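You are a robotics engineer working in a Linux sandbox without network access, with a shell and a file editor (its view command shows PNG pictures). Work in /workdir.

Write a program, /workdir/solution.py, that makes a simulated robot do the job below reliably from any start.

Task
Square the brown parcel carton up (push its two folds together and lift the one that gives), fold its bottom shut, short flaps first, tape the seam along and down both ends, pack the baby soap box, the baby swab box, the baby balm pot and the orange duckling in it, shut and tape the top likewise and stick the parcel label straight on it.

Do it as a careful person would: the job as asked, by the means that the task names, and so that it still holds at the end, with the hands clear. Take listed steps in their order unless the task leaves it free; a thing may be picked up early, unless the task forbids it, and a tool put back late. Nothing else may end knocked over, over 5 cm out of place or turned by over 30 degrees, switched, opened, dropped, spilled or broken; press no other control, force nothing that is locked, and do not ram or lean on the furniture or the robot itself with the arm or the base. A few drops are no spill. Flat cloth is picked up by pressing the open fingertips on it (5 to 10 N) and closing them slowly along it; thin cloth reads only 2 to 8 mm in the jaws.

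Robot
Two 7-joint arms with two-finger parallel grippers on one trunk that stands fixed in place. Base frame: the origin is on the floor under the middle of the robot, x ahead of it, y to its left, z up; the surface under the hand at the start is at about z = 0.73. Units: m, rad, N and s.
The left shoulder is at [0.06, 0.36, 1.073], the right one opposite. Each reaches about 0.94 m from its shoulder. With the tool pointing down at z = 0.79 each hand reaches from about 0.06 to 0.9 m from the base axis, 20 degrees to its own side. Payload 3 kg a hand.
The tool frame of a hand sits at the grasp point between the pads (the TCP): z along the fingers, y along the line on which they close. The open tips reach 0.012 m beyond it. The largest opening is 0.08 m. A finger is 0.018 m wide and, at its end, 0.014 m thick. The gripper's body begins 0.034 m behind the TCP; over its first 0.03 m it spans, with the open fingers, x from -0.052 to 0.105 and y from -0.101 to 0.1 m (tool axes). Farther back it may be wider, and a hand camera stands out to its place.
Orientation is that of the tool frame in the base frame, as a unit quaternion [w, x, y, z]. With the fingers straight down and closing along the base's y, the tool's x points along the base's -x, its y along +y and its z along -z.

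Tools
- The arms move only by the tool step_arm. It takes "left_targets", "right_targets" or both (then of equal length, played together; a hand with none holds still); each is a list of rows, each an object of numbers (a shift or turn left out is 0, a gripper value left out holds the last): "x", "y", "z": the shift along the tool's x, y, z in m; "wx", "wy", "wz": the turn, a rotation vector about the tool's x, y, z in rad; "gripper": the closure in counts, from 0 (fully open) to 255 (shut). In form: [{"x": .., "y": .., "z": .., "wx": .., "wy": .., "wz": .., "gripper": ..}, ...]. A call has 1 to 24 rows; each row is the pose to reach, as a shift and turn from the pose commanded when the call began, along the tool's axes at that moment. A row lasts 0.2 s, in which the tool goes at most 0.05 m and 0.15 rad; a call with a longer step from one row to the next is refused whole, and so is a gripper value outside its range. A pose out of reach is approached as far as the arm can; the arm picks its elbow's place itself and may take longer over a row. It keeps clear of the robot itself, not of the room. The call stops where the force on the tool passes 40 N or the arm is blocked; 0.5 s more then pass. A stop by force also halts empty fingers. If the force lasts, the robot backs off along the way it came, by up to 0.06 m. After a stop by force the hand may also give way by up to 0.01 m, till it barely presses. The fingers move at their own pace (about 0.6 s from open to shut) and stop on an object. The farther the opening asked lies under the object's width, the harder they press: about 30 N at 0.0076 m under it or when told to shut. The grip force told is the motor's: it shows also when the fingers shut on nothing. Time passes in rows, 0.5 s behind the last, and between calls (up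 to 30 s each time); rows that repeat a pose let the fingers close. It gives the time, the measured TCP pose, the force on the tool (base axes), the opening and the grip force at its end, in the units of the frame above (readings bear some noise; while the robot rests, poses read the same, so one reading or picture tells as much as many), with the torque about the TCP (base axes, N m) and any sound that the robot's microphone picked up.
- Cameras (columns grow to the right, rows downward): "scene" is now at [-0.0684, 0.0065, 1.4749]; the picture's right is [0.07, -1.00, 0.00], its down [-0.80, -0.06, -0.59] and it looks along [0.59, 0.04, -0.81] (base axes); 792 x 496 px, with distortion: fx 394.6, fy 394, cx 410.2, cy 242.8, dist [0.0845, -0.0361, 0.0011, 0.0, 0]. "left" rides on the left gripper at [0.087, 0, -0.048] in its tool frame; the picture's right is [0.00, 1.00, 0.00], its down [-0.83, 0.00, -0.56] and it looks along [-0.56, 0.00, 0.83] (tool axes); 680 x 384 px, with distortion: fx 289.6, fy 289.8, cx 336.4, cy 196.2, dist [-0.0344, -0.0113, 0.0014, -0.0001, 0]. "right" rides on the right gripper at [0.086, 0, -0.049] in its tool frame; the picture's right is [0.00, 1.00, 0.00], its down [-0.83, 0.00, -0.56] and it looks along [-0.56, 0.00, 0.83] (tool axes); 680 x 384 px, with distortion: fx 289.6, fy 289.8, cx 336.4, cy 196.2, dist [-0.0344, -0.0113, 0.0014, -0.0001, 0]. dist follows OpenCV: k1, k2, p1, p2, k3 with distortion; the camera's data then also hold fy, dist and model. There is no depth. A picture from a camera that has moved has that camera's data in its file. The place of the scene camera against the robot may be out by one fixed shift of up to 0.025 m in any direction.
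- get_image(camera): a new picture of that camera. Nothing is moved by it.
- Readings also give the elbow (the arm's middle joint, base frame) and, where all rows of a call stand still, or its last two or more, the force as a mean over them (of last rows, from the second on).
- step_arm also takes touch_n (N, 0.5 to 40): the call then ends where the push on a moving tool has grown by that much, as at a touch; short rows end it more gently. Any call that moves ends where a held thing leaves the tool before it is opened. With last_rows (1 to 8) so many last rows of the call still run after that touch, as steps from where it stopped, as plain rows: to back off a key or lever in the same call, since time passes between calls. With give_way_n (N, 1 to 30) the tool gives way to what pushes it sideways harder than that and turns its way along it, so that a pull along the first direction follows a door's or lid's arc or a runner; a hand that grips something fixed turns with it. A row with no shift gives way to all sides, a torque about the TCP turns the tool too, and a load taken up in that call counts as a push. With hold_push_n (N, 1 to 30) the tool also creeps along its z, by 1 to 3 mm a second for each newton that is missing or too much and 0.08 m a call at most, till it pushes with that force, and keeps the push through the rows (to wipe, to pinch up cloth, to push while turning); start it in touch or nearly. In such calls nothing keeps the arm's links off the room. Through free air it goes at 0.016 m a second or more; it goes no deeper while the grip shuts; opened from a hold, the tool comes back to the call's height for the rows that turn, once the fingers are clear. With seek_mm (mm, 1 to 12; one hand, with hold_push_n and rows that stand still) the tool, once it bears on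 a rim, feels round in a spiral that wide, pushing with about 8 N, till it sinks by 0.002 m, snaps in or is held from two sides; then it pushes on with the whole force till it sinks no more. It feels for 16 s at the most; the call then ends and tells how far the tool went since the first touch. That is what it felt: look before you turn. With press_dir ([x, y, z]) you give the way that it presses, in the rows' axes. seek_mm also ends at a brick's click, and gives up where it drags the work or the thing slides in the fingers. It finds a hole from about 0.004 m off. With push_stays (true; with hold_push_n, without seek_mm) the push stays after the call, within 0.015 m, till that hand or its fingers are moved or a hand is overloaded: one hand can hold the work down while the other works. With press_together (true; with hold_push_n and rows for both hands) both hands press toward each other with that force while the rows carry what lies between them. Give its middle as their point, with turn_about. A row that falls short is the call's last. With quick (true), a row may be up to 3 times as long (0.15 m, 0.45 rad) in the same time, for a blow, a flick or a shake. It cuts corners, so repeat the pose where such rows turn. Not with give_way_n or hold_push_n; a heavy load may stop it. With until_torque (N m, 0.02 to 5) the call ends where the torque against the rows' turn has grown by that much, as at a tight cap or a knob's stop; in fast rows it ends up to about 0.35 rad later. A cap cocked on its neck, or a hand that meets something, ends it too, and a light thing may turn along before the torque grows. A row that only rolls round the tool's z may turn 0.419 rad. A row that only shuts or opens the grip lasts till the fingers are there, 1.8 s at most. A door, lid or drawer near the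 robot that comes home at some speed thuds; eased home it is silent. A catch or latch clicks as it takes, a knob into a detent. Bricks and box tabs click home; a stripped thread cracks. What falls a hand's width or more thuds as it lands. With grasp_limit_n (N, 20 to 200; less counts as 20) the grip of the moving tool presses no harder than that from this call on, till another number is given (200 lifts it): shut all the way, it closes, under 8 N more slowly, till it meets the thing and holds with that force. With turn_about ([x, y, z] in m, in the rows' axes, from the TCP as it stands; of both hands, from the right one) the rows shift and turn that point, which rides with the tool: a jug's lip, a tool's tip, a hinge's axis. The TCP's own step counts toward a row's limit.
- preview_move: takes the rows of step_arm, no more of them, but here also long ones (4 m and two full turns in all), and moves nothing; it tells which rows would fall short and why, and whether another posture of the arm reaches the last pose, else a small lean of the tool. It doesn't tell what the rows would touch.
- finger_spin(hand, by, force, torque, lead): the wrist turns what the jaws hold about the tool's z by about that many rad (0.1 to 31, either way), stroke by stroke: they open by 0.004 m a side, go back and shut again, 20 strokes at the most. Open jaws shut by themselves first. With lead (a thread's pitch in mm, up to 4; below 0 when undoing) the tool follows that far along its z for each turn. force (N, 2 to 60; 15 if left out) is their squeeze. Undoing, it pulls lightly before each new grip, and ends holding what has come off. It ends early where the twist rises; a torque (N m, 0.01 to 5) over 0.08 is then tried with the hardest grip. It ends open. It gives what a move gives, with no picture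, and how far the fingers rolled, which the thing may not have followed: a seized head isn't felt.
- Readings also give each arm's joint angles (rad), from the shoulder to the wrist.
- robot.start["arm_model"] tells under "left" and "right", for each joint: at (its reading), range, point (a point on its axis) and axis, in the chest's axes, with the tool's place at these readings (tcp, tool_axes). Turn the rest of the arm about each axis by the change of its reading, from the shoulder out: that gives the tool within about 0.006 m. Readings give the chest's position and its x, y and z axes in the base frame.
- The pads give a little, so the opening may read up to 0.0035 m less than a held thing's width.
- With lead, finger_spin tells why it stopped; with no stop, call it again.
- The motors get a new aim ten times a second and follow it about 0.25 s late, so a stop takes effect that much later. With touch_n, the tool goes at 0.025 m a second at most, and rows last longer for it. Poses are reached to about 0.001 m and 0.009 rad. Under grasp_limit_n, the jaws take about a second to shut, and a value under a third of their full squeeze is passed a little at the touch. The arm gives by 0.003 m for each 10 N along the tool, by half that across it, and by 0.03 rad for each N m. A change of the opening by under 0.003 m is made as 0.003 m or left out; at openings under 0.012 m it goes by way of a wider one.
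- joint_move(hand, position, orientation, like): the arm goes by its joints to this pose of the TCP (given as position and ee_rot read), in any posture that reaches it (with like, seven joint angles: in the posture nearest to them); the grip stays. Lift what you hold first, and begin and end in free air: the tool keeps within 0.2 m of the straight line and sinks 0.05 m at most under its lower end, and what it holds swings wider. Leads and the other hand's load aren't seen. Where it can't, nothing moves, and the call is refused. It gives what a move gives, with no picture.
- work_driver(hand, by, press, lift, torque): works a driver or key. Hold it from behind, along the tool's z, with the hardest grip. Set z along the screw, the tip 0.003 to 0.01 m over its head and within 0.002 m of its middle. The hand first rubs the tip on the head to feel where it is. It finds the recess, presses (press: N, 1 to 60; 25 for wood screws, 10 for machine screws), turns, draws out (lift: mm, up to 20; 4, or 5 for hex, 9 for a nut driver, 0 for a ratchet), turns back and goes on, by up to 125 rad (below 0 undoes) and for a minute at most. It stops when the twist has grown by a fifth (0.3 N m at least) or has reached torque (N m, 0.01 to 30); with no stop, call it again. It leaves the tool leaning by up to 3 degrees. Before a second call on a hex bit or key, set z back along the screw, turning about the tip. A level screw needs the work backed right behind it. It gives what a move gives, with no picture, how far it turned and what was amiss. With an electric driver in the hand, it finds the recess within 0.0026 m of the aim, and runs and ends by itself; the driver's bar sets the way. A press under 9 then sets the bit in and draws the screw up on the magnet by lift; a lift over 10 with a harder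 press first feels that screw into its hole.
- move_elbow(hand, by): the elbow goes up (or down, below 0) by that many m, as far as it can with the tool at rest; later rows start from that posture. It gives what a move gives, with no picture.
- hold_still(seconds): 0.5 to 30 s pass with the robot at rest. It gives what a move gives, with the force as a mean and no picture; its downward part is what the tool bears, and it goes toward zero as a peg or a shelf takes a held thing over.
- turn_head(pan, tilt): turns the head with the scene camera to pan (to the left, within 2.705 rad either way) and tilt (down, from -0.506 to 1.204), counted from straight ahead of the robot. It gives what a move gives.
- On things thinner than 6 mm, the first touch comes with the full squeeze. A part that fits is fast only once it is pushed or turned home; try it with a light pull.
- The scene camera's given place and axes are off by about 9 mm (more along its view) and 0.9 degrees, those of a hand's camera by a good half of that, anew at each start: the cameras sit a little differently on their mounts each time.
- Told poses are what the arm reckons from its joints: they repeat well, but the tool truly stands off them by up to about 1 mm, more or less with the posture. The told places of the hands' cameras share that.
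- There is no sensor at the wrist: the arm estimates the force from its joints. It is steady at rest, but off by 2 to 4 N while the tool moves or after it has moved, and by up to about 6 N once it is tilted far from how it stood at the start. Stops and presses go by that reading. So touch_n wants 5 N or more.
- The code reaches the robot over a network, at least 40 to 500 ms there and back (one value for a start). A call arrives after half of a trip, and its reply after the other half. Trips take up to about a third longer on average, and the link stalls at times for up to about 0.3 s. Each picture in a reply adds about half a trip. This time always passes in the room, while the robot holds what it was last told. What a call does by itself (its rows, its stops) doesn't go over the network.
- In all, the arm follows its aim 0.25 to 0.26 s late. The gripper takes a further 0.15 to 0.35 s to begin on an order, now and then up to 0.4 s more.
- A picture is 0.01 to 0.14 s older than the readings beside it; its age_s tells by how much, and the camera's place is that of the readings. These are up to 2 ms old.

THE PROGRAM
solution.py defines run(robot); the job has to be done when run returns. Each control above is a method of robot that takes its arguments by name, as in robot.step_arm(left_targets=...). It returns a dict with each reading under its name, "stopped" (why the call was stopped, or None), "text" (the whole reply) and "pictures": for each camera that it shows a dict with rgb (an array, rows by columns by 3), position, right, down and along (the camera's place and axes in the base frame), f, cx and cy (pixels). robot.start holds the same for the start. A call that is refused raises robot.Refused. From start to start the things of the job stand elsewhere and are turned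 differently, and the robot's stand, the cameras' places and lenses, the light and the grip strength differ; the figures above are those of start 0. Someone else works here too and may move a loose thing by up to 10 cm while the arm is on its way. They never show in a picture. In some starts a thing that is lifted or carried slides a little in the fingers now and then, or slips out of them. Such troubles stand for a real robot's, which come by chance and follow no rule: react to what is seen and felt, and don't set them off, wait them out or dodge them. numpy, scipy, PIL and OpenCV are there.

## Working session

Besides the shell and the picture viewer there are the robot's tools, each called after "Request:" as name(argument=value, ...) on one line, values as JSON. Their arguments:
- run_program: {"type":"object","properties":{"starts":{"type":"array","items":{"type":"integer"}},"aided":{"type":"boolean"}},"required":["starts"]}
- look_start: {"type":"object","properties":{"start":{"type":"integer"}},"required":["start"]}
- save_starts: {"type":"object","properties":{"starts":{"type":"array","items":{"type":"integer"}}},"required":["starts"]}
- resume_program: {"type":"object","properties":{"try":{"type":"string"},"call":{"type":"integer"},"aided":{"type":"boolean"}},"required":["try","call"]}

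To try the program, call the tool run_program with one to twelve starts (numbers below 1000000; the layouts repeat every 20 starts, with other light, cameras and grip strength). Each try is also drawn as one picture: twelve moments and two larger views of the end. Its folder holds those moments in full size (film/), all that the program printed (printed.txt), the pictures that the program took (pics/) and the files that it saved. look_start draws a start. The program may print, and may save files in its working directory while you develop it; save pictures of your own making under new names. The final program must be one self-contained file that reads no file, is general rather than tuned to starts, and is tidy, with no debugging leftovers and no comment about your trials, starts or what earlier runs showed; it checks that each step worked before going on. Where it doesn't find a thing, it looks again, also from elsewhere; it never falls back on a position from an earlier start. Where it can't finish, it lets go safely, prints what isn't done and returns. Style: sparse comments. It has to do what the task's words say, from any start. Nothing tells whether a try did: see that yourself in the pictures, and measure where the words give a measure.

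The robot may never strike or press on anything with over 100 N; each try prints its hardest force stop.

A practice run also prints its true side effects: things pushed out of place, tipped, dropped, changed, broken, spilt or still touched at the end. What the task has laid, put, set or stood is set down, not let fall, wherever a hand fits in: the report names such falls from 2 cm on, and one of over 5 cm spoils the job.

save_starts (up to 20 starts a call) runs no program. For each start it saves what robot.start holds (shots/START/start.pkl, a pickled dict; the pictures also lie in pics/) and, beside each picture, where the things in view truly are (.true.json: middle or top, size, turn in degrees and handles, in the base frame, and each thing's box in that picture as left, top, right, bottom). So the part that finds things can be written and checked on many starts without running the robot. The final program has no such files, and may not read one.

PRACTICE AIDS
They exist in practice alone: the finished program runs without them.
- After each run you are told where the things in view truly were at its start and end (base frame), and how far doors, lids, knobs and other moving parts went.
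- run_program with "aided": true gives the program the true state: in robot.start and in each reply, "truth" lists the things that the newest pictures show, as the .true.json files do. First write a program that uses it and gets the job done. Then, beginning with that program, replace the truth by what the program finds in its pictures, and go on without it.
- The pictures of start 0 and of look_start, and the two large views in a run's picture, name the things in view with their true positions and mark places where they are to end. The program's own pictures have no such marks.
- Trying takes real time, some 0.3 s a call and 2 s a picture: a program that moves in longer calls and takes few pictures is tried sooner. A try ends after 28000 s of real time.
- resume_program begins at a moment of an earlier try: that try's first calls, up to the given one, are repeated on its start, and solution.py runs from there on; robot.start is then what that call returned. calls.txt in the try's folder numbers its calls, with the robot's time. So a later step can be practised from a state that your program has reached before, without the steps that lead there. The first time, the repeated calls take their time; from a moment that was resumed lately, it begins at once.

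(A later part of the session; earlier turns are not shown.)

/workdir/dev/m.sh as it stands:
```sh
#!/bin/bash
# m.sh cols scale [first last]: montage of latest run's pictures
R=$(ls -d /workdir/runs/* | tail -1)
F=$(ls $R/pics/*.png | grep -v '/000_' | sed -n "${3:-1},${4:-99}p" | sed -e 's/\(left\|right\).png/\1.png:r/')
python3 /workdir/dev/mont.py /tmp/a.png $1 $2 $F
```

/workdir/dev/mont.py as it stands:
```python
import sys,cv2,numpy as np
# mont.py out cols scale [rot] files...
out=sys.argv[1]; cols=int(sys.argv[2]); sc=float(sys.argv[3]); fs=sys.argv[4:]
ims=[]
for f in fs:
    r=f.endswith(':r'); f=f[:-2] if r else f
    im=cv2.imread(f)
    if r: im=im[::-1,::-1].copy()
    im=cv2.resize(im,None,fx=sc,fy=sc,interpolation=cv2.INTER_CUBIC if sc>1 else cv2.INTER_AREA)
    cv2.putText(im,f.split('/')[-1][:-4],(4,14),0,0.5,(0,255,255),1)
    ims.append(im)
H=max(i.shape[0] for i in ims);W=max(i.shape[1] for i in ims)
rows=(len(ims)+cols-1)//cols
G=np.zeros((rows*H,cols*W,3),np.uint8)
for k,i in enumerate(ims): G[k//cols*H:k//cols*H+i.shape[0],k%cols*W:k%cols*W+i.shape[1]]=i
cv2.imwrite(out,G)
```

```bash
cd /workdir; head -22 $(ls -d runs/* | tail -1)/printed.txt | cut -c1-250; bash dev/m.sh 3 0.7 4
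```

```text
sag 19.190571288203483
sag 19.239477625219624
near [0.1 0.7 0.6] -0.12 0.0221 17.1 [] ([0.474, -0.122], -144.0) 90.3 90.3
[-0.002, 0.991, 0.517, 1.025, 0.728, 1.719, 1.525]
0.121 [1.1 0.5 1.8] -0.1 0.0221 17.5 [] ([0.474, -0.122], -144.0) 90.3 90.3
0.112 [5.5 0.9 1.2] -0.86 0.0221 17.9 ['heard: rip'] ([0.474, -0.122], -144.0) 90.3 90.3
0.106 [ 6.1 -0.7  1.3] -1.0 0.0227 17.6 [] ([0.474, -0.122], -144.0) 90.3 90.3
-0.03 [ 3.9  0.  -0.6] -0.97 0.023 18.1 [] ([0.474, -0.123], -144.0) 90.3 90.3
-0.01 [ 4.   0.8 -0.9] -0.79 0.023 17.8 ['heard: rip'] ([0.474, -0.123], -144.0) 90.3 90.3
0 [ 3.6  0.2 -0.2] -0.81 0.023 17.8 ['heard: rip'] ([0.474, -0.123], -144.0) 90.3 90.3
(0.109, 0.006) [3.3 1.4 2.6] -0.44 0.0227 18.2 [] ([0.475, -0.122], -144.0) 90.3 90.3
(0.108, 0.012) [2.9 1.2 2.1] -0.19 0.0221 17.8 ['heard: rip'] ([0.475, -0.122], -144.0) 90.3 90.3
(0.104, 0.012) [ 3.2 -0.5  4.7] -0.44 0.0221 17.7 [] ([0.475, -0.122], -144.0) 90.3 90.3
(0.098, 0.0105) [7.2 0.9 8.3] -0.73 0.0224 17.6 [] ([0.475, -0.122], -144.0) 90.3 90.3
(0.08, 0.0105) [ 3.6  0.2 13.9] -0.32 0.0237 17.0 [] ([0.474, -0.122], -144.0) 90.3 90.3
(0.06, 0.0105) [ 2.5 -1.3 12. ] -0.27 0.0237 17.4 ['right hand out of reach, approached as far as the arm can: row 4 (row 4: the arm would meet the other arm; short by 0.004 m and 0.0 rad)', 'heard: rip'] ([0.474, -0.122], -144.0) 90.3 90.3
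  !short left 0.008 [1.319, 0.429, -0.37, 1.862, 0.201, 0.894, 1.48] []
A off [ 2.8 -0.3 12.7] -0.23 0.0234 -2.3 [] ([0.474, -0.121], -144.0) 90.3 90.3
S [ 1.4 -1.4 13. ] -0.27 0.023 19.9 [] ([0.475, -0.122], -144.0) 90.3 90.3
[-0.065, 0.482, 1.121, 2.412, 0.97, -0.445, -1.168]
(0.02, 0.0105) [ 5.1  1.  21.7] -0.83 0.0243 19.9 ['heard: rip'] ([0.475, -0.122], -144.0) 90.3 90.3
(-0.03, 0.0105) [ 3.9  0.5 17.1] -0.71 0.025 19.7 ['heard: rip'] ([0.475, -0.122], -144.0) 90.3 90.3
```

View /tmp/a.png

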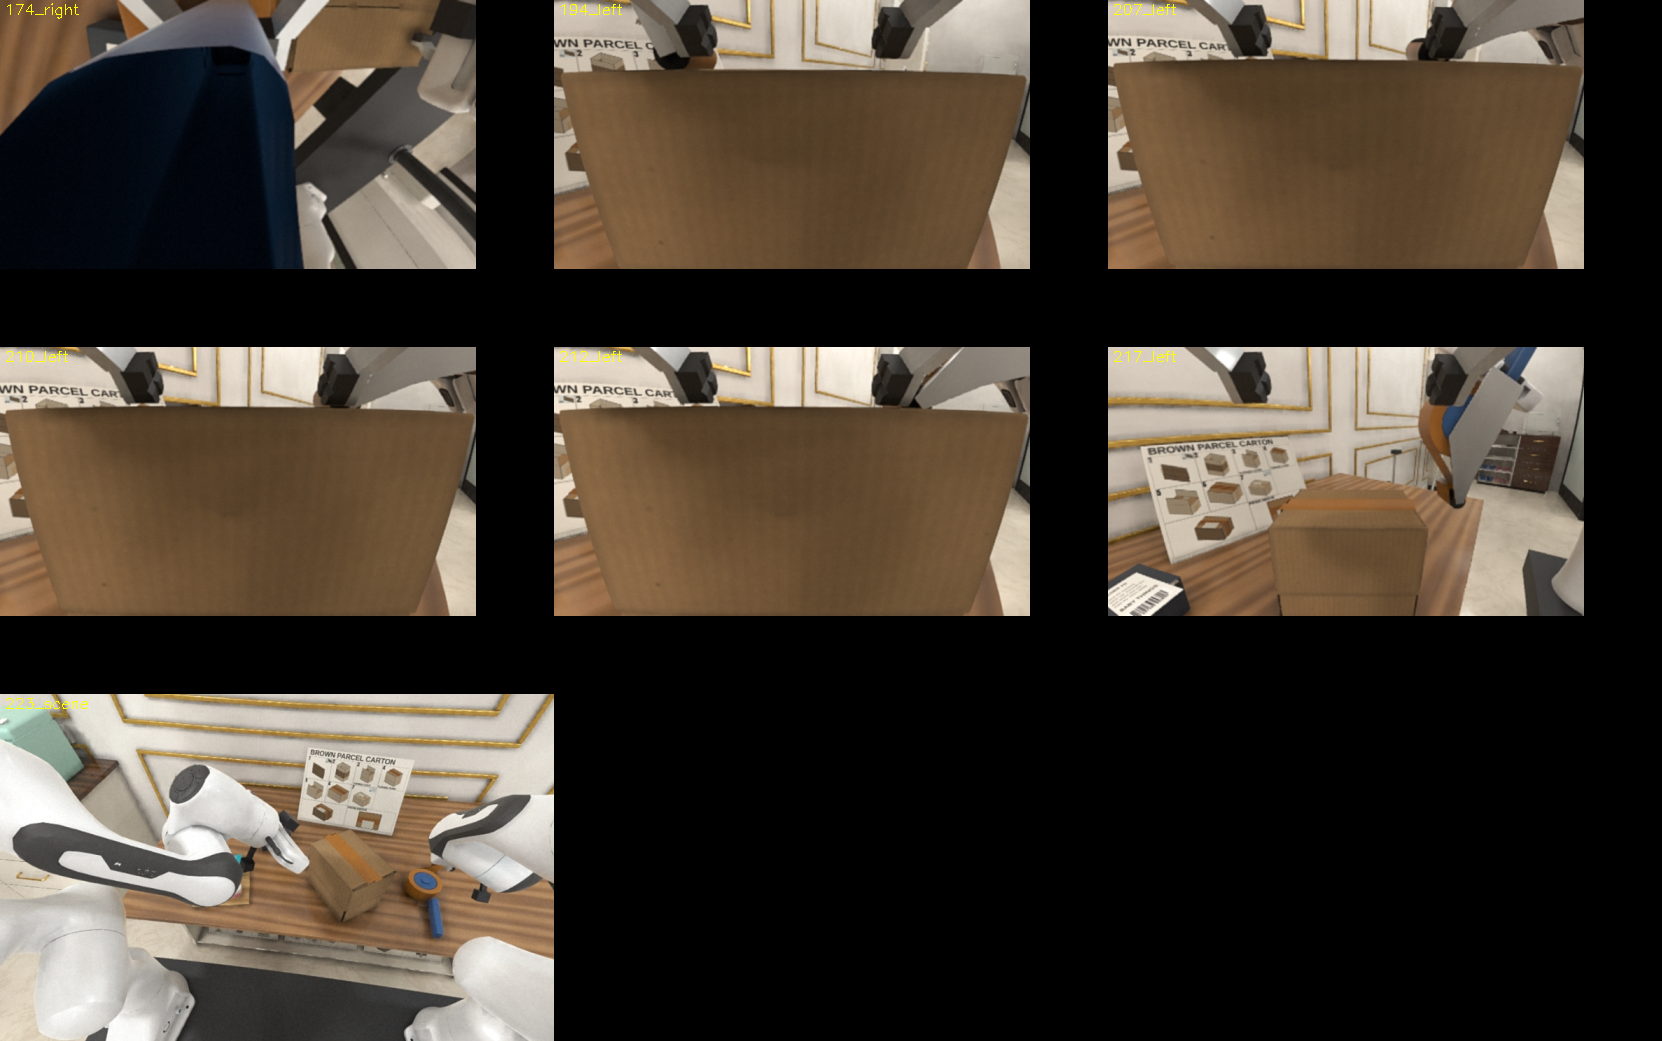

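```bash
cd /workdir; ls; ls runs | tail -5; cat dev/base1.py; cat dev/sq.py
```

```text
dev
pics
runs
shots
solution.py
start0
032_start19
033_start19
034_start19
035_start19
036_start19
import time
import numpy as np
import cv2
from scipy.spatial.transform import Rotation as Rot, Slerp
np.set_printoptions(precision=4, suppress=True, linewidth=200)
D = np.pi / 180
def V(*a): return np.array(a, float)
X, Y, Z = np.eye(3)
def unit(v):
    v = np.asarray(v, float); return v / np.linalg.norm(v)
def q2R(q): return Rot.from_quat([q[1], q[2], q[3], q[0]]).as_matrix()
def R2q(R):
    x, y, z, w = Rot.from_matrix(R).as_quat(); return [float(w), float(x), float(y), float(z)]
def rot(axis, a): return Rot.from_rotvec(unit(axis) * a).as_matrix()
def frame(z, x):
    z = unit(z); x = unit(np.asarray(x, float) - z * np.dot(x, z)); return np.column_stack([x, np.cross(z, x), z])
def down(yaw): return rot([0, 0, 1], yaw) @ np.diag([-1., 1, -1])
def campose(eye, target, up=(0,0,1)):
    a = unit(np.asarray(target)-eye)
    d = unit(np.asarray(up,float) - a*np.dot(up,a))
    r = np.cross(d, a)
    C = np.column_stack([r,d,a])
    Ct = np.column_stack([[0,1,0],unit([-0.83,0,-0.56]),unit([-0.56,0,0.83])])
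    R = C@Ct.T
    return np.asarray(eye)-R@V(0.087,0,-0.048), R

class Bot:
    def __init__(s, robot):
        s.r = robot; s.last = robot.start
        if 'left_position' not in s.last: s.last = robot.hold_still(seconds=0.5)
        s.cmd = {h: s.pose(h) for h in ('left', 'right')}
        s.T = {}
        s.note(robot.start)
    def note(s, r):
        for t in r.get('truth', []): s.T[t['name'].replace('brown parcel carton', 'c')] = t
    def pose(s, h): return np.array(s.last[h + '_position']), q2R(s.last[h + '_ee_rot'])
    def pic(s, cam):
        r = s.r.get_image(camera=cam); s.note(r); return r['pictures'][cam]
    def wait(s, t):
        s.last = s.r.hold_still(seconds=t); s.note(s.last)
    def jm(s, h, p, R, like=None):
        kw = dict(like=list(like)) if like is not None else {}
        s.last = s.r.joint_move(hand=h, position=[float(x) for x in p], orientation=R2q(R), **kw)
        s.cmd[h] = (np.array(p, float), R)
        return s.last
    def move(s, h, p=None, R=None, grip=None, **kw):
        p0, R0 = s.cmd[h]
        return s.path({h: [(p0 if p is None else p, R0 if R is None else R)]}, {h: grip}, **kw)
    def grip(s, h, g, n=1, **kw):
        s.last = s.r.step_arm(**{h + '_targets': [{'gripper': g}] * n}, **kw); s.note(s.last); return s.last
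    def path(s, ways, grip={}, v=0.04, w=0.14, **kw):
        hs = list(ways); rows = {h: [] for h in hs}; prev = dict(s.cmd)
        for k in range(len(ways[hs[0]])):
            d = {h: (np.asarray(ways[h][k][0]) - prev[h][0], Rot.from_matrix(prev[h][1].T @ ways[h][k][1]).as_rotvec()) for h in hs}
            n = int(max(1, *[np.ceil(max(np.linalg.norm(a) / v, np.linalg.norm(b) / w) - 1e-6) for a, b in d.values()]))
            for h in hs:
                rows[h] += [(prev[h][0] + d[h][0] * i / n, prev[h][1] @ Rot.from_rotvec(d[h][1] * i / n).as_matrix()) for i in range(1, n + 1)]
                prev[h] = rows[h][-1]
        for a in range(0, len(rows[hs[0]]), 24):
            args = {}
            for h in hs:
                p0, R0 = s.cmd[h]; out = []
                for p, R in rows[h][a:a + 24]:
                    r = dict(zip(('x', 'y', 'z', 'wx', 'wy', 'wz'), map(float, np.r_[R0.T @ (p - p0), Rot.from_matrix(R0.T @ R).as_rotvec()])))
                    if grip.get(h) is not None: r['gripper'] = grip[h]
                    out.append(r)
                args[h + '_targets'] = out
            s.last = s.r.step_arm(**args, **kw); s.note(s.last)
            for h in hs:
                s.cmd[h] = s.pose(h) if s.last['stopped'] or 'hold_push_n' in kw else rows[h][a:a + 24][-1]
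                e = np.linalg.norm(s.pose(h)[0] - s.cmd[h][0])
                if e > 0.005 + 0.0005 * np.linalg.norm(s.last[h + "_wrist_force"]):
                    print('  !short', h, round(e, 3), s.last[h + '_joint angles'], s.extra())
                    if np.linalg.norm(s.last[h + '_wrist_force']) < 7: s.cmd[h] = s.pose(h)
            if s.last['stopped']:
                print('  stop:', s.last['stopped'][:70]); break
            if 'out of reach' in s.last['text']:
                for h in hs: s.cmd[h] = s.pose(h)
                break
        return s.last
    def extra(s):
        return [l for l in s.last['text'].split('\n') if not l.startswith(('left_','right_','chest','head','time_s','left joints allow','right joints allow','stops so far'))]
    def show(s, tag='', full=False):
        r = s.last; T = {t['name'].replace('brown parcel carton', 'c'): t for t in r.get('truth', [])}
        ang = {''.join(w[0] + (w[1] if w in ('back', 'bottom') else '') for w in n.split()[1:]): t['now'] for n, t in sorted(T.items()) if 'now' in t}
        if 'baw' in ang: ang['lw'] = 180 - ang.pop('baw')
        ang = ' '.join('%s=%.1f' % (k, v) for k, v in ang.items() if full or abs(v) > 1)
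        c = T.get('c')
        print(tag, 't=%.0f' % r['time_s'], ang, (c['centre'], c['yaw'], c['tilt']) if c else '', 'L', r['left_wrist_force'], 'R', r['right_wrist_force'])
        if [l for l in s.extra() if not l.startswith('stopped')]: print('    ', s.extra())
    def ang(s, n):
        T = {t['name'].replace('brown parcel carton', 'c'): t for t in s.last.get('truth', [])}
        if n == 'wall':
            return T['c left wall']['now'] if 'c left wall' in T else 180 - T['c back wall']['now']
        return T['c ' + n]['now']
def cen(b,pr=True):
    b.pic('scene'); b.wait(0.5)
    T={t['name'].replace('brown parcel carton','c'):t for t in b.last['truth']}
    if pr: print({k[2:]:(v['centre'],v.get('now')) for k,v in T.items() if k=='c' or k.endswith('wall')}, T.get('c',{}).get('yaw'),T.get('c',{}).get('tilt'))
    return T
def square(b,x0,y,dy=0.06):
    xf=x0+0.36
    RL=down(0); RR=down(0)@rot(Y,-8*D)
    b.path({'left':[(V(x0-0.03,y,0.9),RL)],'right':[(V(xf+0.02,y,0.9),RR)]},{'left':255,'right':255})
    b.pic('scene')
    zl=0.7428; zr=0.7445
    b.path({'left':[(V(x0-0.025,y,zl),RL),(V(x0-0.012,y,zl),RL)],'right':[(V(xf+0.025,y,zr),RR),(V(xf+0.012,y,zr),RR)]},v=0.03)
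    b.path({'right':[(V(xf-0.001,y,zr),RR)],'left':[(V(x0+0.001,y,zl),RL)]},v=0.003); b.show('sq')
    def at(a,sq):
        a=a*D
        return V(xf+0.009-sq-0.15*(1-np.cos(a)),y,zr+0.15*(np.sin(a)-np.sin(2*D))-0.008*np.sin(a)),RR
    b.path({'right':[at(a,0.010) for a in (5,10,15)]},v=0.004); b.show('a15')
    y+=dy
    b.path({'right':[at(15,0.008)],'left':[(V(x0-0.001,y,zl),RL)]},v=0.01)
    b.path({'right':[at(30,0.002)],'left':[(V(x0-0.008,y,zl),RL)]},v=0.005)
    b.path({'right':[at(a,0.001) for a in range(35,51,5)]},v=0.01); b.show(50)
    b.path({'right':[at(a,-0.002) for a in range(40,9,-10)]},v=0.01)
    b.path({'right':[(b.cmd['right'][0]+V(0.02,0,0.0),RR),(b.cmd['right'][0]+V(0.02,0,0.1),RR),(V(0.55,y-0.25,1.0),down(0))],
            'left':[(V(x0-0.02,y,zl),RL),(V(x0-0.03,y,0.9),RL),(V(0.45,0.3,1.05),down(0))]},{'left':255})
    b.move('right',None,down(90*D),grip=0)
def RX(a): return rot(X,a*D)@down(180*D)
def standup(b,r=0.05,H=0.085):
    T=cen(b); c=V(*T['c back wall']['centre'])
    edge=V(c[0]-0.105+r,c[1]-0.1305,0.73); a=45; R=RX(a); zt=R[:,2]; up=-R[:,1]
    L=edge+V(0,0.021,0.018); p=L+0.04*up-0.012*zt
    b.path({'right':[(p+V(0,-0.06,0.1),R),(p+V(0,-0.05,0),R),(p,R)]})
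    b.move('right',p+V(0,-0.014,0.02),grip=128,v=0.005)
    b.move('right',p+V(0,-0.028,0.05),grip=255,v=0.005); b.show('pinch'); print(b.last['right_opening'])
    b.move('right',p+V(0,-0.028,0.25),v=0.02)
    Dp=V(0.56,0.0,0.73+H+0.243)
    def at(th):
        u=rot(Z,-th*D)@X; return Dp+r*u,down((180-th)*D)
    RL=down(-90*D)@rot(Y,-45*D)
    post=Dp+V(-0.12,0.0035+0.014,-0.068)
    b.path({'right':[at(15)],'left':[(post+V(0,0.05,0),RL)]},v=0.02,w=0.07);  print(b.last['right_opening'])
    b.move('left',post,v=0.01)
    for t0,t1 in ((20,60),(65,90),(95,120),(125,135),(140,145)):
        b.path({'right':[at(t) for t in range(t0,t1+1,5)]},w=0.09); b.show(t1); print(b.last['right_opening'],b.last['right_wrist_torque'])
    cen(b); b.wait(3)
    b.path({'right':[at(t) for t in range(140,74,-5)]},w=0.09); b.show('back')
    b.move('left',V(0.45,0.3,1.05),down(0)); cen(b)
    q=V(0.55-0.105+r,-0.12+0.075,Dp[2])
    b.move('right',q,down(180*D)); b.move('right',q-V(0,0,H-0.01),v=0.02); b.move('right',q-V(0,0,H+0.02),v=0.005,touch_n=5); b.show('down'); print(b.pose('right')[0])
    b.grip('right',0,3); b.move('right',q+V(0,0,0.0)); b.move('right',q+V(0,-0.35,0.0)); cen(b); b.show('free',True)
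```

```bash
cd /workdir; cat dev/fl.py dev/gun.py dev/e11.py dev/e12.py dev/e16.py dev/e17.py dev/e18.py; cat dev/kin.py; cat dev/m.sh; tail -3 runs/036*/calls.txt
```

```text
def cpose(b):
    T=cen(b,False); c=T['c']; Q=rot(Z,c['yaw']*D)
    W=[V(*T['c '+n+' wall']['centre']) for n in ('left','right') if 'c '+n+' wall' in T]
    return (np.mean(W,0) if len(W)==2 else None),c
def shorts(b,C,Q,lean=22):
    def tip(s,a,r=0.048,up=0,out=0):
        a=a*D; n=s*Q[:,0]
        R=frame(-Z*np.cos(lean*D)-n*np.sin(lean*D),Q[:,1]*np.sign(-Q[0,1]))
        yin=R[:,1]*np.sign(-R[:,1]@n)
        c=C+n*(0.1065-r*np.sin(a)+0.002*np.cos(a)+out)+Z*(-0.004+r*np.cos(a)+0.002*np.sin(a)+up)
        return c-yin*0.052-R[:,2]*0.012,R
    sl=np.sign(Q[1,0]); H=(('left',sl),('right',-sl))
    b.path({h:[tip(s,0,up=0.09,out=0.02),tip(s,0,out=0.015)] for h,s in H},{'left':0,'right':0}); b.pic('scene')
    for A in ((0,15,30,45),(60,75,90),(100,110)):
        b.path({h:[tip(s,a) for a in A] for h,s in H},v=0.008); b.show(A[-1])
    b.path({h:[tip(s,90),tip(s,60),tip(s,40,up=0.01),tip(s,0,up=0.09,out=0.1)] for h,s in H},v=0.02); b.pic('scene'); b.wait(0.5); b.show('up')
def cp(b):
    b.pic('scene'); b.wait(0.5)
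    t=truth(b,'inside'); return V(*t['top'][:2],0.9185),t['yaw']
GRIP=V(-0.181,0.033,0); GT=10*D
RGT=np.diag([-1.,1,-1])@rot(Y,-GT)
def gunpose(roller, tilt, yaw=0):
    h=V(-np.sin(tilt),0,np.cos(tilt)); zg=-Y; xg=-h
    Rg=rot(Z,yaw)@np.column_stack([xg,np.cross(zg,xg),zg])
    return np.asarray(roller)+Rg@GRIP, Rg@RGT
def truth(b,name):
    l=[t for t in b.last['truth'] if t['name'].endswith(name)]
    return l[0] if l else None
def putgun(b):
    c=V(0.467,-0.401,0.759); Rg=rot(Z,-7*D); roller=c+Rg@V(0.141,-0.05,0)
    p=roller+Rg@GRIP; R=Rg@RGT
    b.move('right',p+V(0,0,0.2),R,v=0.02,w=0.1); b.move('right',p+V(0,0,0.002),v=0.02); b.grip('right',100,2); b.move('right',p+V(0,0,0.2))
def look(b,h,eye,tg):
    p,R=campose(eye,tg); b.move(h,p,R); b.pic(h)
def run(robot):
    b = Bot(robot); C=V(0.549,-0.123,0.9165)
    p=C+V(0,0.076,0.058); R=down(180*D)
    b.path({'right':[(p+V(0,0,0.06),R),(p,R)]},{'right':100}); b.grip('right',255,2); print(b.last['right_opening'])
    C=V(0.55,-0.03,0.9165)
    b.move('right',p+V(0,0,0.002))
    b.move('right',C+V(0.076,0,0.06),down(90*D),v=0.01,w=0.08); b.move('right',C+V(0.076,0,0.058)); b.grip('right',100,3)
    b.move('right',C+V(0.076,0,0.16)); b.move('right',C+V(0,-0.25,0.2),down(0)); cen(b)
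    Q=rot(Z,-90*D)
    shorts(b,C,Q); cen(b)
    # hand A: camera over the near flap
    RA=down(0)@rot(Y,12*D); print(RA[:,2])
    if RA[0,2]>0: RA=down(0)@rot(Y,-12*D)
    def A(z,dx=-0.006): return C+V(dx,0,z)-RA[:,2]*0.012,RA
    b.path({'left':[A(0.11),A(0.045)]},{'left':0}); b.pic('scene'); b.pic('left'); b.wait(0.5); b.show('A')
    for z in (0.03,0.015,0.0,-0.006):
        b.path({'left':[A(z)]},v=0.008); b.show(z)
    RB=frame(V(0,np.sin(65*D),-np.cos(65*D)),-Z)
    def B(a,r=0.055,out=0,back=0):
        a=a*D
        return C+V(-0.076+r*np.sin(a)-0.016*np.cos(a)-out,-0.085-back,r*np.cos(a)+0.006*np.sin(a))-RB[:,2]*0.012,RB
    b.path({'right':[(V(0.5,-0.3,1.05),down(90*D)),B(0,out=0.02,back=0.06),B(0,out=0.015)]},{'right':255}); b.pic('scene'); b.pic('right')
    for a in ((0,10,20),(30,40),(50,55)):
        b.path({'right':[B(x) for x in a]},v=0.008); b.show(a[-1])
    b.pic('scene'); b.pic('right'); b.pic('left')
    b.path({'left':[A(0.05,0.0),A(0.12,0.0)]},v=0.02); b.show('A out')
    b.path({'right':[B(x) for x in (65,75,85,90)]},v=0.008); b.show(90)
    b.pic('scene'); b.pic('right'); b.pic('left')
def run(robot):
    b = Bot(robot); C=V(0.552,-0.030,0.9165); Q=rot(Z,-90*D)
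    RA=down(0)@rot(Y,12*D)
    def A(z,dx=-0.006,R=RA): return C+V(dx,0,z)-R[:,2]*0.012,R
    def P(a,back=0,r=0.058,io=18*D):
        a=a*D; rh=V(np.sin(a),0,np.cos(a))
        R=frame(Y*np.cos(io)-rh*np.sin(io),-rh)
        return C+V(-0.0765,-0.096-back,0)+r*rh,R
    b.path({'right':[(V(0.5,-0.3,1.05),down(90*D)),P(0,0.06),P(0,0.03)]},{'right':160}); b.pic('scene'); b.pic('right')
    b.path({'right':[P(0)]},v=0.01); b.grip('right',255,2); b.show('pinch'); print(b.last['right_opening'])
    for a in ((5,10),(15,20),(25,30),(35,40),(45,50)):
        b.path({'right':[P(x) for x in a]},w=0.06); b.show(a[-1]); print(b.last['right_opening'],b.last['right_wrist_torque'])
    b.pic('scene'); b.pic('right')
    b.path({'left':[A(0.04,0.008),A(0.09,0.015)]},v=0.02); b.show('A out')
    b.path({'right':[P(x) for x in (55,60,65,70)]},w=0.06); b.show(70); print(b.last['right_opening'],b.last['right_wrist_torque'])
    R0=down(0)
    b.path({'left':[A(0.06,-0.036,R0),A(0.018,-0.036,R0)]},v=0.015); b.show('A on')
    b.grip('right',225,2); b.path({'right':[P(70,0.04)]},v=0.01); b.show('B out')
    b.path({'left':[A(0.004,-0.033,R0)]},v=0.005); b.show('A down')
    for z in (0.001,-0.002):
        b.path({'left':[A(z,-0.033,R0)]},v=0.005); b.show(z)
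    RB=frame(V(0,np.sin(70*D),-np.cos(70*D)),-Z)
    def B(a,r=0.06,out=0,back=0):
        a=a*D
        return C+V(0.076-r*np.sin(a)+0.016*np.cos(a)+out,-0.085-back,r*np.cos(a)+0.006*np.sin(a))-RB[:,2]*0.012,RB
    b.path({'right':[P(70,0.06),B(0,out=0.02,back=0.06),B(0,out=0.015)]},{'right':255}); b.pic('scene'); b.pic('right')
    for a in ((0,10,20),(30,40),(50,60),(70,80,90)):
        b.path({'right':[B(x) for x in a]},v=0.008); b.show(a[-1])
    b.pic('scene'); b.pic('right'); b.pic('left')
def run(robot):
    b = Bot(robot)
    pl,Rl=b.cmd['left']; pr,Rr=b.cmd['right']
    b.path({'left':[(pl+V(0,0,0.12),Rl)],'right':[(pr+V(0,-0.02,0.1),Rr)]},v=0.02)
    b.path({'right':[(V(0.5,-0.4,1.05),down(30*D))]},{'right':0}); C,az=cp(b); b.show('rest',True)
    az=86
    def A(C,az,z,x=0): return C+rot(Z,az*D)@V(x,0,z+0.012),down(az*D)
    b.path({'left':[A(C,az,0.1,-0.03),A(C,az,0.05,-0.03)]},{'left':20})
    for z in (0.035,0.02,0.005,-0.002,-0.005):
        b.path({'left':[A(C,az,z,-0.03)]},v=0.008); b.show(z)
    C1=V(0.47,-0.13,C[2])
    for f in (0.2,0.4,0.6,0.8,1):
        b.path({'left':[A(C+(C1-C)*f,az+(35-az)*f,-0.005,-0.03)]},v=0.01,w=0.05); b.show(f)
    print(cp(b))
def run(robot):
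    global RGT
    b = Bot(robot); C,az=cp(b); az+=180; Q=rot(Z,az*D)
    def A(z,x): return C+Q@V(x,0,z+0.012),down(az*D)
    b.path({'left':[A(0.02,-0.03),A(0.06,-0.03),A(0.06,-0.075)]},{'left':60},v=0.01); C,az=cp(b); az+=180; Q=rot(Z,az*D); print(C,az)
    b.path({'left':[A(0.05,-0.075),A(-0.008,-0.075)]},v=0.008); b.show('A'); C,az=cp(b); az+=180; Q=rot(Z,az*D); print(C,az)
    c=V(0.467,-0.401,0.759); Rg=rot(Z,-7*D); roller=c+Rg@V(0.141,-0.05,0)
    RGT=down(0)@rot(Y,-5*D)
    p=roller+Rg@GRIP; R=Rg@RGT
    b.move('right',p+V(0,0,0.12),R,grip=100)
    b.move('right',p,R,v=0.03)
    b.grip('right',255,2); print(b.last['right_opening'],b.last['right_grip_force'])
    b.move('right',p+V(0,0,0.10),R,v=0.02)
    def G(x,z,t=0,y=0): return gunpose(C+Q@V(x,y,z),t*D,az*D)
    b.path({'right':[G(0.17,0.0,-10,-0.15),G(0.17,0.0,0)]},v=0.03,w=0.1); b.pic('scene'); b.pic('left'); b.wait(0.5)
    g=truth(b,'gun'); print(g,b.last['right_joint angles'],b.last['left_joint angles'])
def sag(b):
    b.pic('scene'); b.pic('right'); b.wait(0.5); g=truth(b,'gun'); p,R=b.pose('right')
    d=(V(*g['handles'][0])-V(*g['centre']))@R
    return np.arctan2(-d[2],d[0])
def run(robot):
    global RGT
    b = Bot(robot); C=V(0.474,-0.122,0.9185); az=36; Q=rot(Z,az*D)
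    s=sag(b); print('sag',s/D); RGT=down(0)@rot(Y,-s)
    def G(x,z,t=0,y=0): return gunpose(C+Q@V(x,y,z),t*D,az*D)
    def sh(t): 
        g=truth(b,'gun'); c=truth(b,'inside'); f=truth(b,'front bottom flap'); f2=truth(b,'back bottom flap')
        print(t,(V(*b.last['right_wrist_force'])@Q).round(1),(V(*b.last['right_wrist_torque'])@Q)[1].round(2),b.last['right_opening'],b.last['left_wrist_force'][2],b.extra(), c and (c['top'][:2],c['yaw']),f and f['now'],f2 and f2['now'])
    b.move('left',b.cmd['left'][0]-V(0,0,0.003))
    b.move('right',*G(0.14,-0.02,-10),v=0.02); s=sag(b); print('sag',s/D); RGT=down(0)@rot(Y,-s)
    b.move('right',*G(0.135,-0.048,-20),v=0.02); b.wait(0.5); sh('near'); print(b.last['right_joint angles'])
    for x in (0.121,0.112,0.106):
        b.move('right',*G(x,-0.048,-20),v=0.005); sh(x)
    for z in (-0.03,-0.01,0):
        b.move('right',*G(0.106,z,-20),v=0.005); sh(z)
    for x,z,t in ((0.109,0.006,-15),(0.108,0.012,-5),(0.104,0.012,5),(0.098,0.0105,10),(0.08,0.0105,12),(0.06,0.0105,12)):
        b.move('right',*G(x,z,t),v=0.005); sh((x,z))
    p,R=b.cmd['left']
    b.move('left',p+V(0,0,0.02),v=0.005); sh('A off')
    RS=Q@frame(V(0,-np.sin(40*D),-np.cos(40*D)),Y)
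    def S(z): return C+Q@V(0.0,0.058,z+0.005)-RS[:,2]*0.012,RS
    b.path({'left':[(p+Q@V(0,0.1,0.08),R),S(0.06),S(0.005)]},{'left':0}); b.pic('left'); b.path({'left':[S(-0.008)]},v=0.005); sh('S'); print(b.last['left_joint angles'])
    for x,z,t in ((0.02,0.0105,12),(-0.03,0.0105,12),(-0.08,0.0105,20),(-0.10,0.009,45),(-0.106,0.008,55),(-0.11,0.002,55),(-0.112,-0.005,55),(-0.109,-0.015,55),(-0.109,-0.035,55),(-0.109,-0.055,55),(-0.125,-0.055,55),(-0.14,-0.055,55),(-0.17,-0.04,50),(-0.17,0.03,30)):
        b.move('right',*G(x,z,t),v=0.005,w=0.05); sh((x,z))
        if z==-0.055: b.pic('left'); print(b.last['right_joint angles'])
    p,R=b.cmd['left']
    b.move('left',p+V(0,0,0.02),v=0.005); sh('A off'); b.move('left',p+Q@V(0,0.15,0.15));b.pic('left')
    putgun(b); b.pic('scene'); b.wait(0.5); b.show('end',True)
import pickle,numpy as np
exec(open('/workdir/dev/base1.py').read().split('class Bot')[0])
S=pickle.load(open('/workdir/shots/19/start.pkl','rb')); M=S['arm_model']; CH=V(0,0,1.0729)
def skew(a): return np.array([[0,-a[2],a[1]],[a[2],0,-a[0]],[-a[1],a[0],0]])
class Arm:
    def __init__(s,h):
        m=M[h]; s.h=h; s.at=V(*m['at']); s.ax=[unit(a) for a in m['axis']]; s.pt=[V(*p)+CH for p in m['point']]
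        s.lo,s.hi=np.array(m['range']).T; s.tcp=V(*m['tcp'])+CH; s.R=np.array(m['tool_axes']).T
        s.K=[skew(a) for a in s.ax]; s.K2=[k@k for k in s.K]
    def fk(s,q):
        R=np.eye(3); t=np.zeros(3); A=[];P=[]
        for i in range(7):
            A.append(R@s.ax[i]); P.append(R@s.pt[i]+t); d=q[i]-s.at[i]
            r=np.eye(3)+np.sin(d)*s.K[i]+(1-np.cos(d))*s.K2[i]
            t=t+R@(s.pt[i]-r@s.pt[i]); R=R@r
        return R@s.tcp+t,R@s.R,np.array(A),np.array(P)
    def ik(s,p,R,q=None,it=60,q0=None):
        q=s.at.copy() if q is None else q.copy()
        mid=V(0,0,0,2.0,0,1.2,-0.8)
        for k in range(it):
            t,r,A,P=s.fk(q)
            e=np.r_[p-t,Rot.from_matrix(R@r.T).as_rotvec()*0.3]
            J=np.r_[np.cross(A,t-P).T,A.T*0.3]
            Ji=J.T@np.linalg.inv(J@J.T+1e-4*np.eye(6))
            g=-(q-mid)*V(0.3,0.1,1,0,0.15,0,0)*0.1
            g+=0.5*(np.maximum(0,s.lo+0.35-q)-np.maximum(0,q-s.hi+0.35))
            dq=Ji@e+(np.eye(7)-Ji@J)@g*(k<it-8)
            dq*=min(1,0.3/np.abs(dq).max()); q=np.clip(q+dq,s.lo,s.hi)
        t,r,A,P=s.fk(q)
        err=np.linalg.norm(p-t)+0.1*np.linalg.norm(Rot.from_matrix(R@r.T).as_rotvec())
        return q,err,min((q-s.lo).min(),(s.hi-q).min()),P
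ARM={h:Arm(h) for h in('left','right')}
def chk(h,poses,pr=True,tag=''):
    a=ARM[h]; q=a.at; out=[]
    p0,R0,_,_=a.fk(q)
    for p,R in poses:
        rv=Rot.from_matrix(R0.T@R).as_rotvec(); n=int(np.linalg.norm(rv)/0.5)+1
        for i in range(1,n+1):
            q,e,m,P=a.ik(p0+(p-p0)*i/n,R0@Rot.from_rotvec(rv*i/n).as_matrix(),q,40 if i==n else 12)
        p0,R0=p,R; out.append((e,m,q,P))
        if pr: print(tag,h[0],p.round(3),'err %.3f marg %.2f'%(e,m),q.round(2),'elb',P[3].round(2),'wr',P[4].round(2))
    return out
if __name__=='__main__':
    print(ARM['left'].fk(V(2.217,1.023,-0.935,2.297,-0.529,0.056,1.998))[3])
    print(ARM['left'].fk(V(1.742,0.763,-0.672,2.22,-0.733,0.12,1.97))[3])
    chk('left',[(V(0.38,-0.112,0.747),down(0)@rot(Y,-33*D))])
    chk('left',[(V(0.38,-0.112,0.747),down(-60*D)@rot(Y,-5*D))])
    chk('right',[(V(0.38,-0.112,0.747),down(0)@rot(Y,-33*D))])
#!/bin/bash
# m.sh cols scale [first last]: montage of latest run's pictures
R=$(ls -d /workdir/runs/* | tail -1)
F=$(ls $R/pics/*.png | grep -v '/000_' | sed -n "${3:-1},${4:-99}p" | sed -e 's/\(left\|right\).png/\1.png:r/')
python3 /workdir/dev/mont.py /tmp/a.png $1 $2 $F
181 319.0 s step_arm
182 319.2 s get_image
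183 320.7 s hold_still
```

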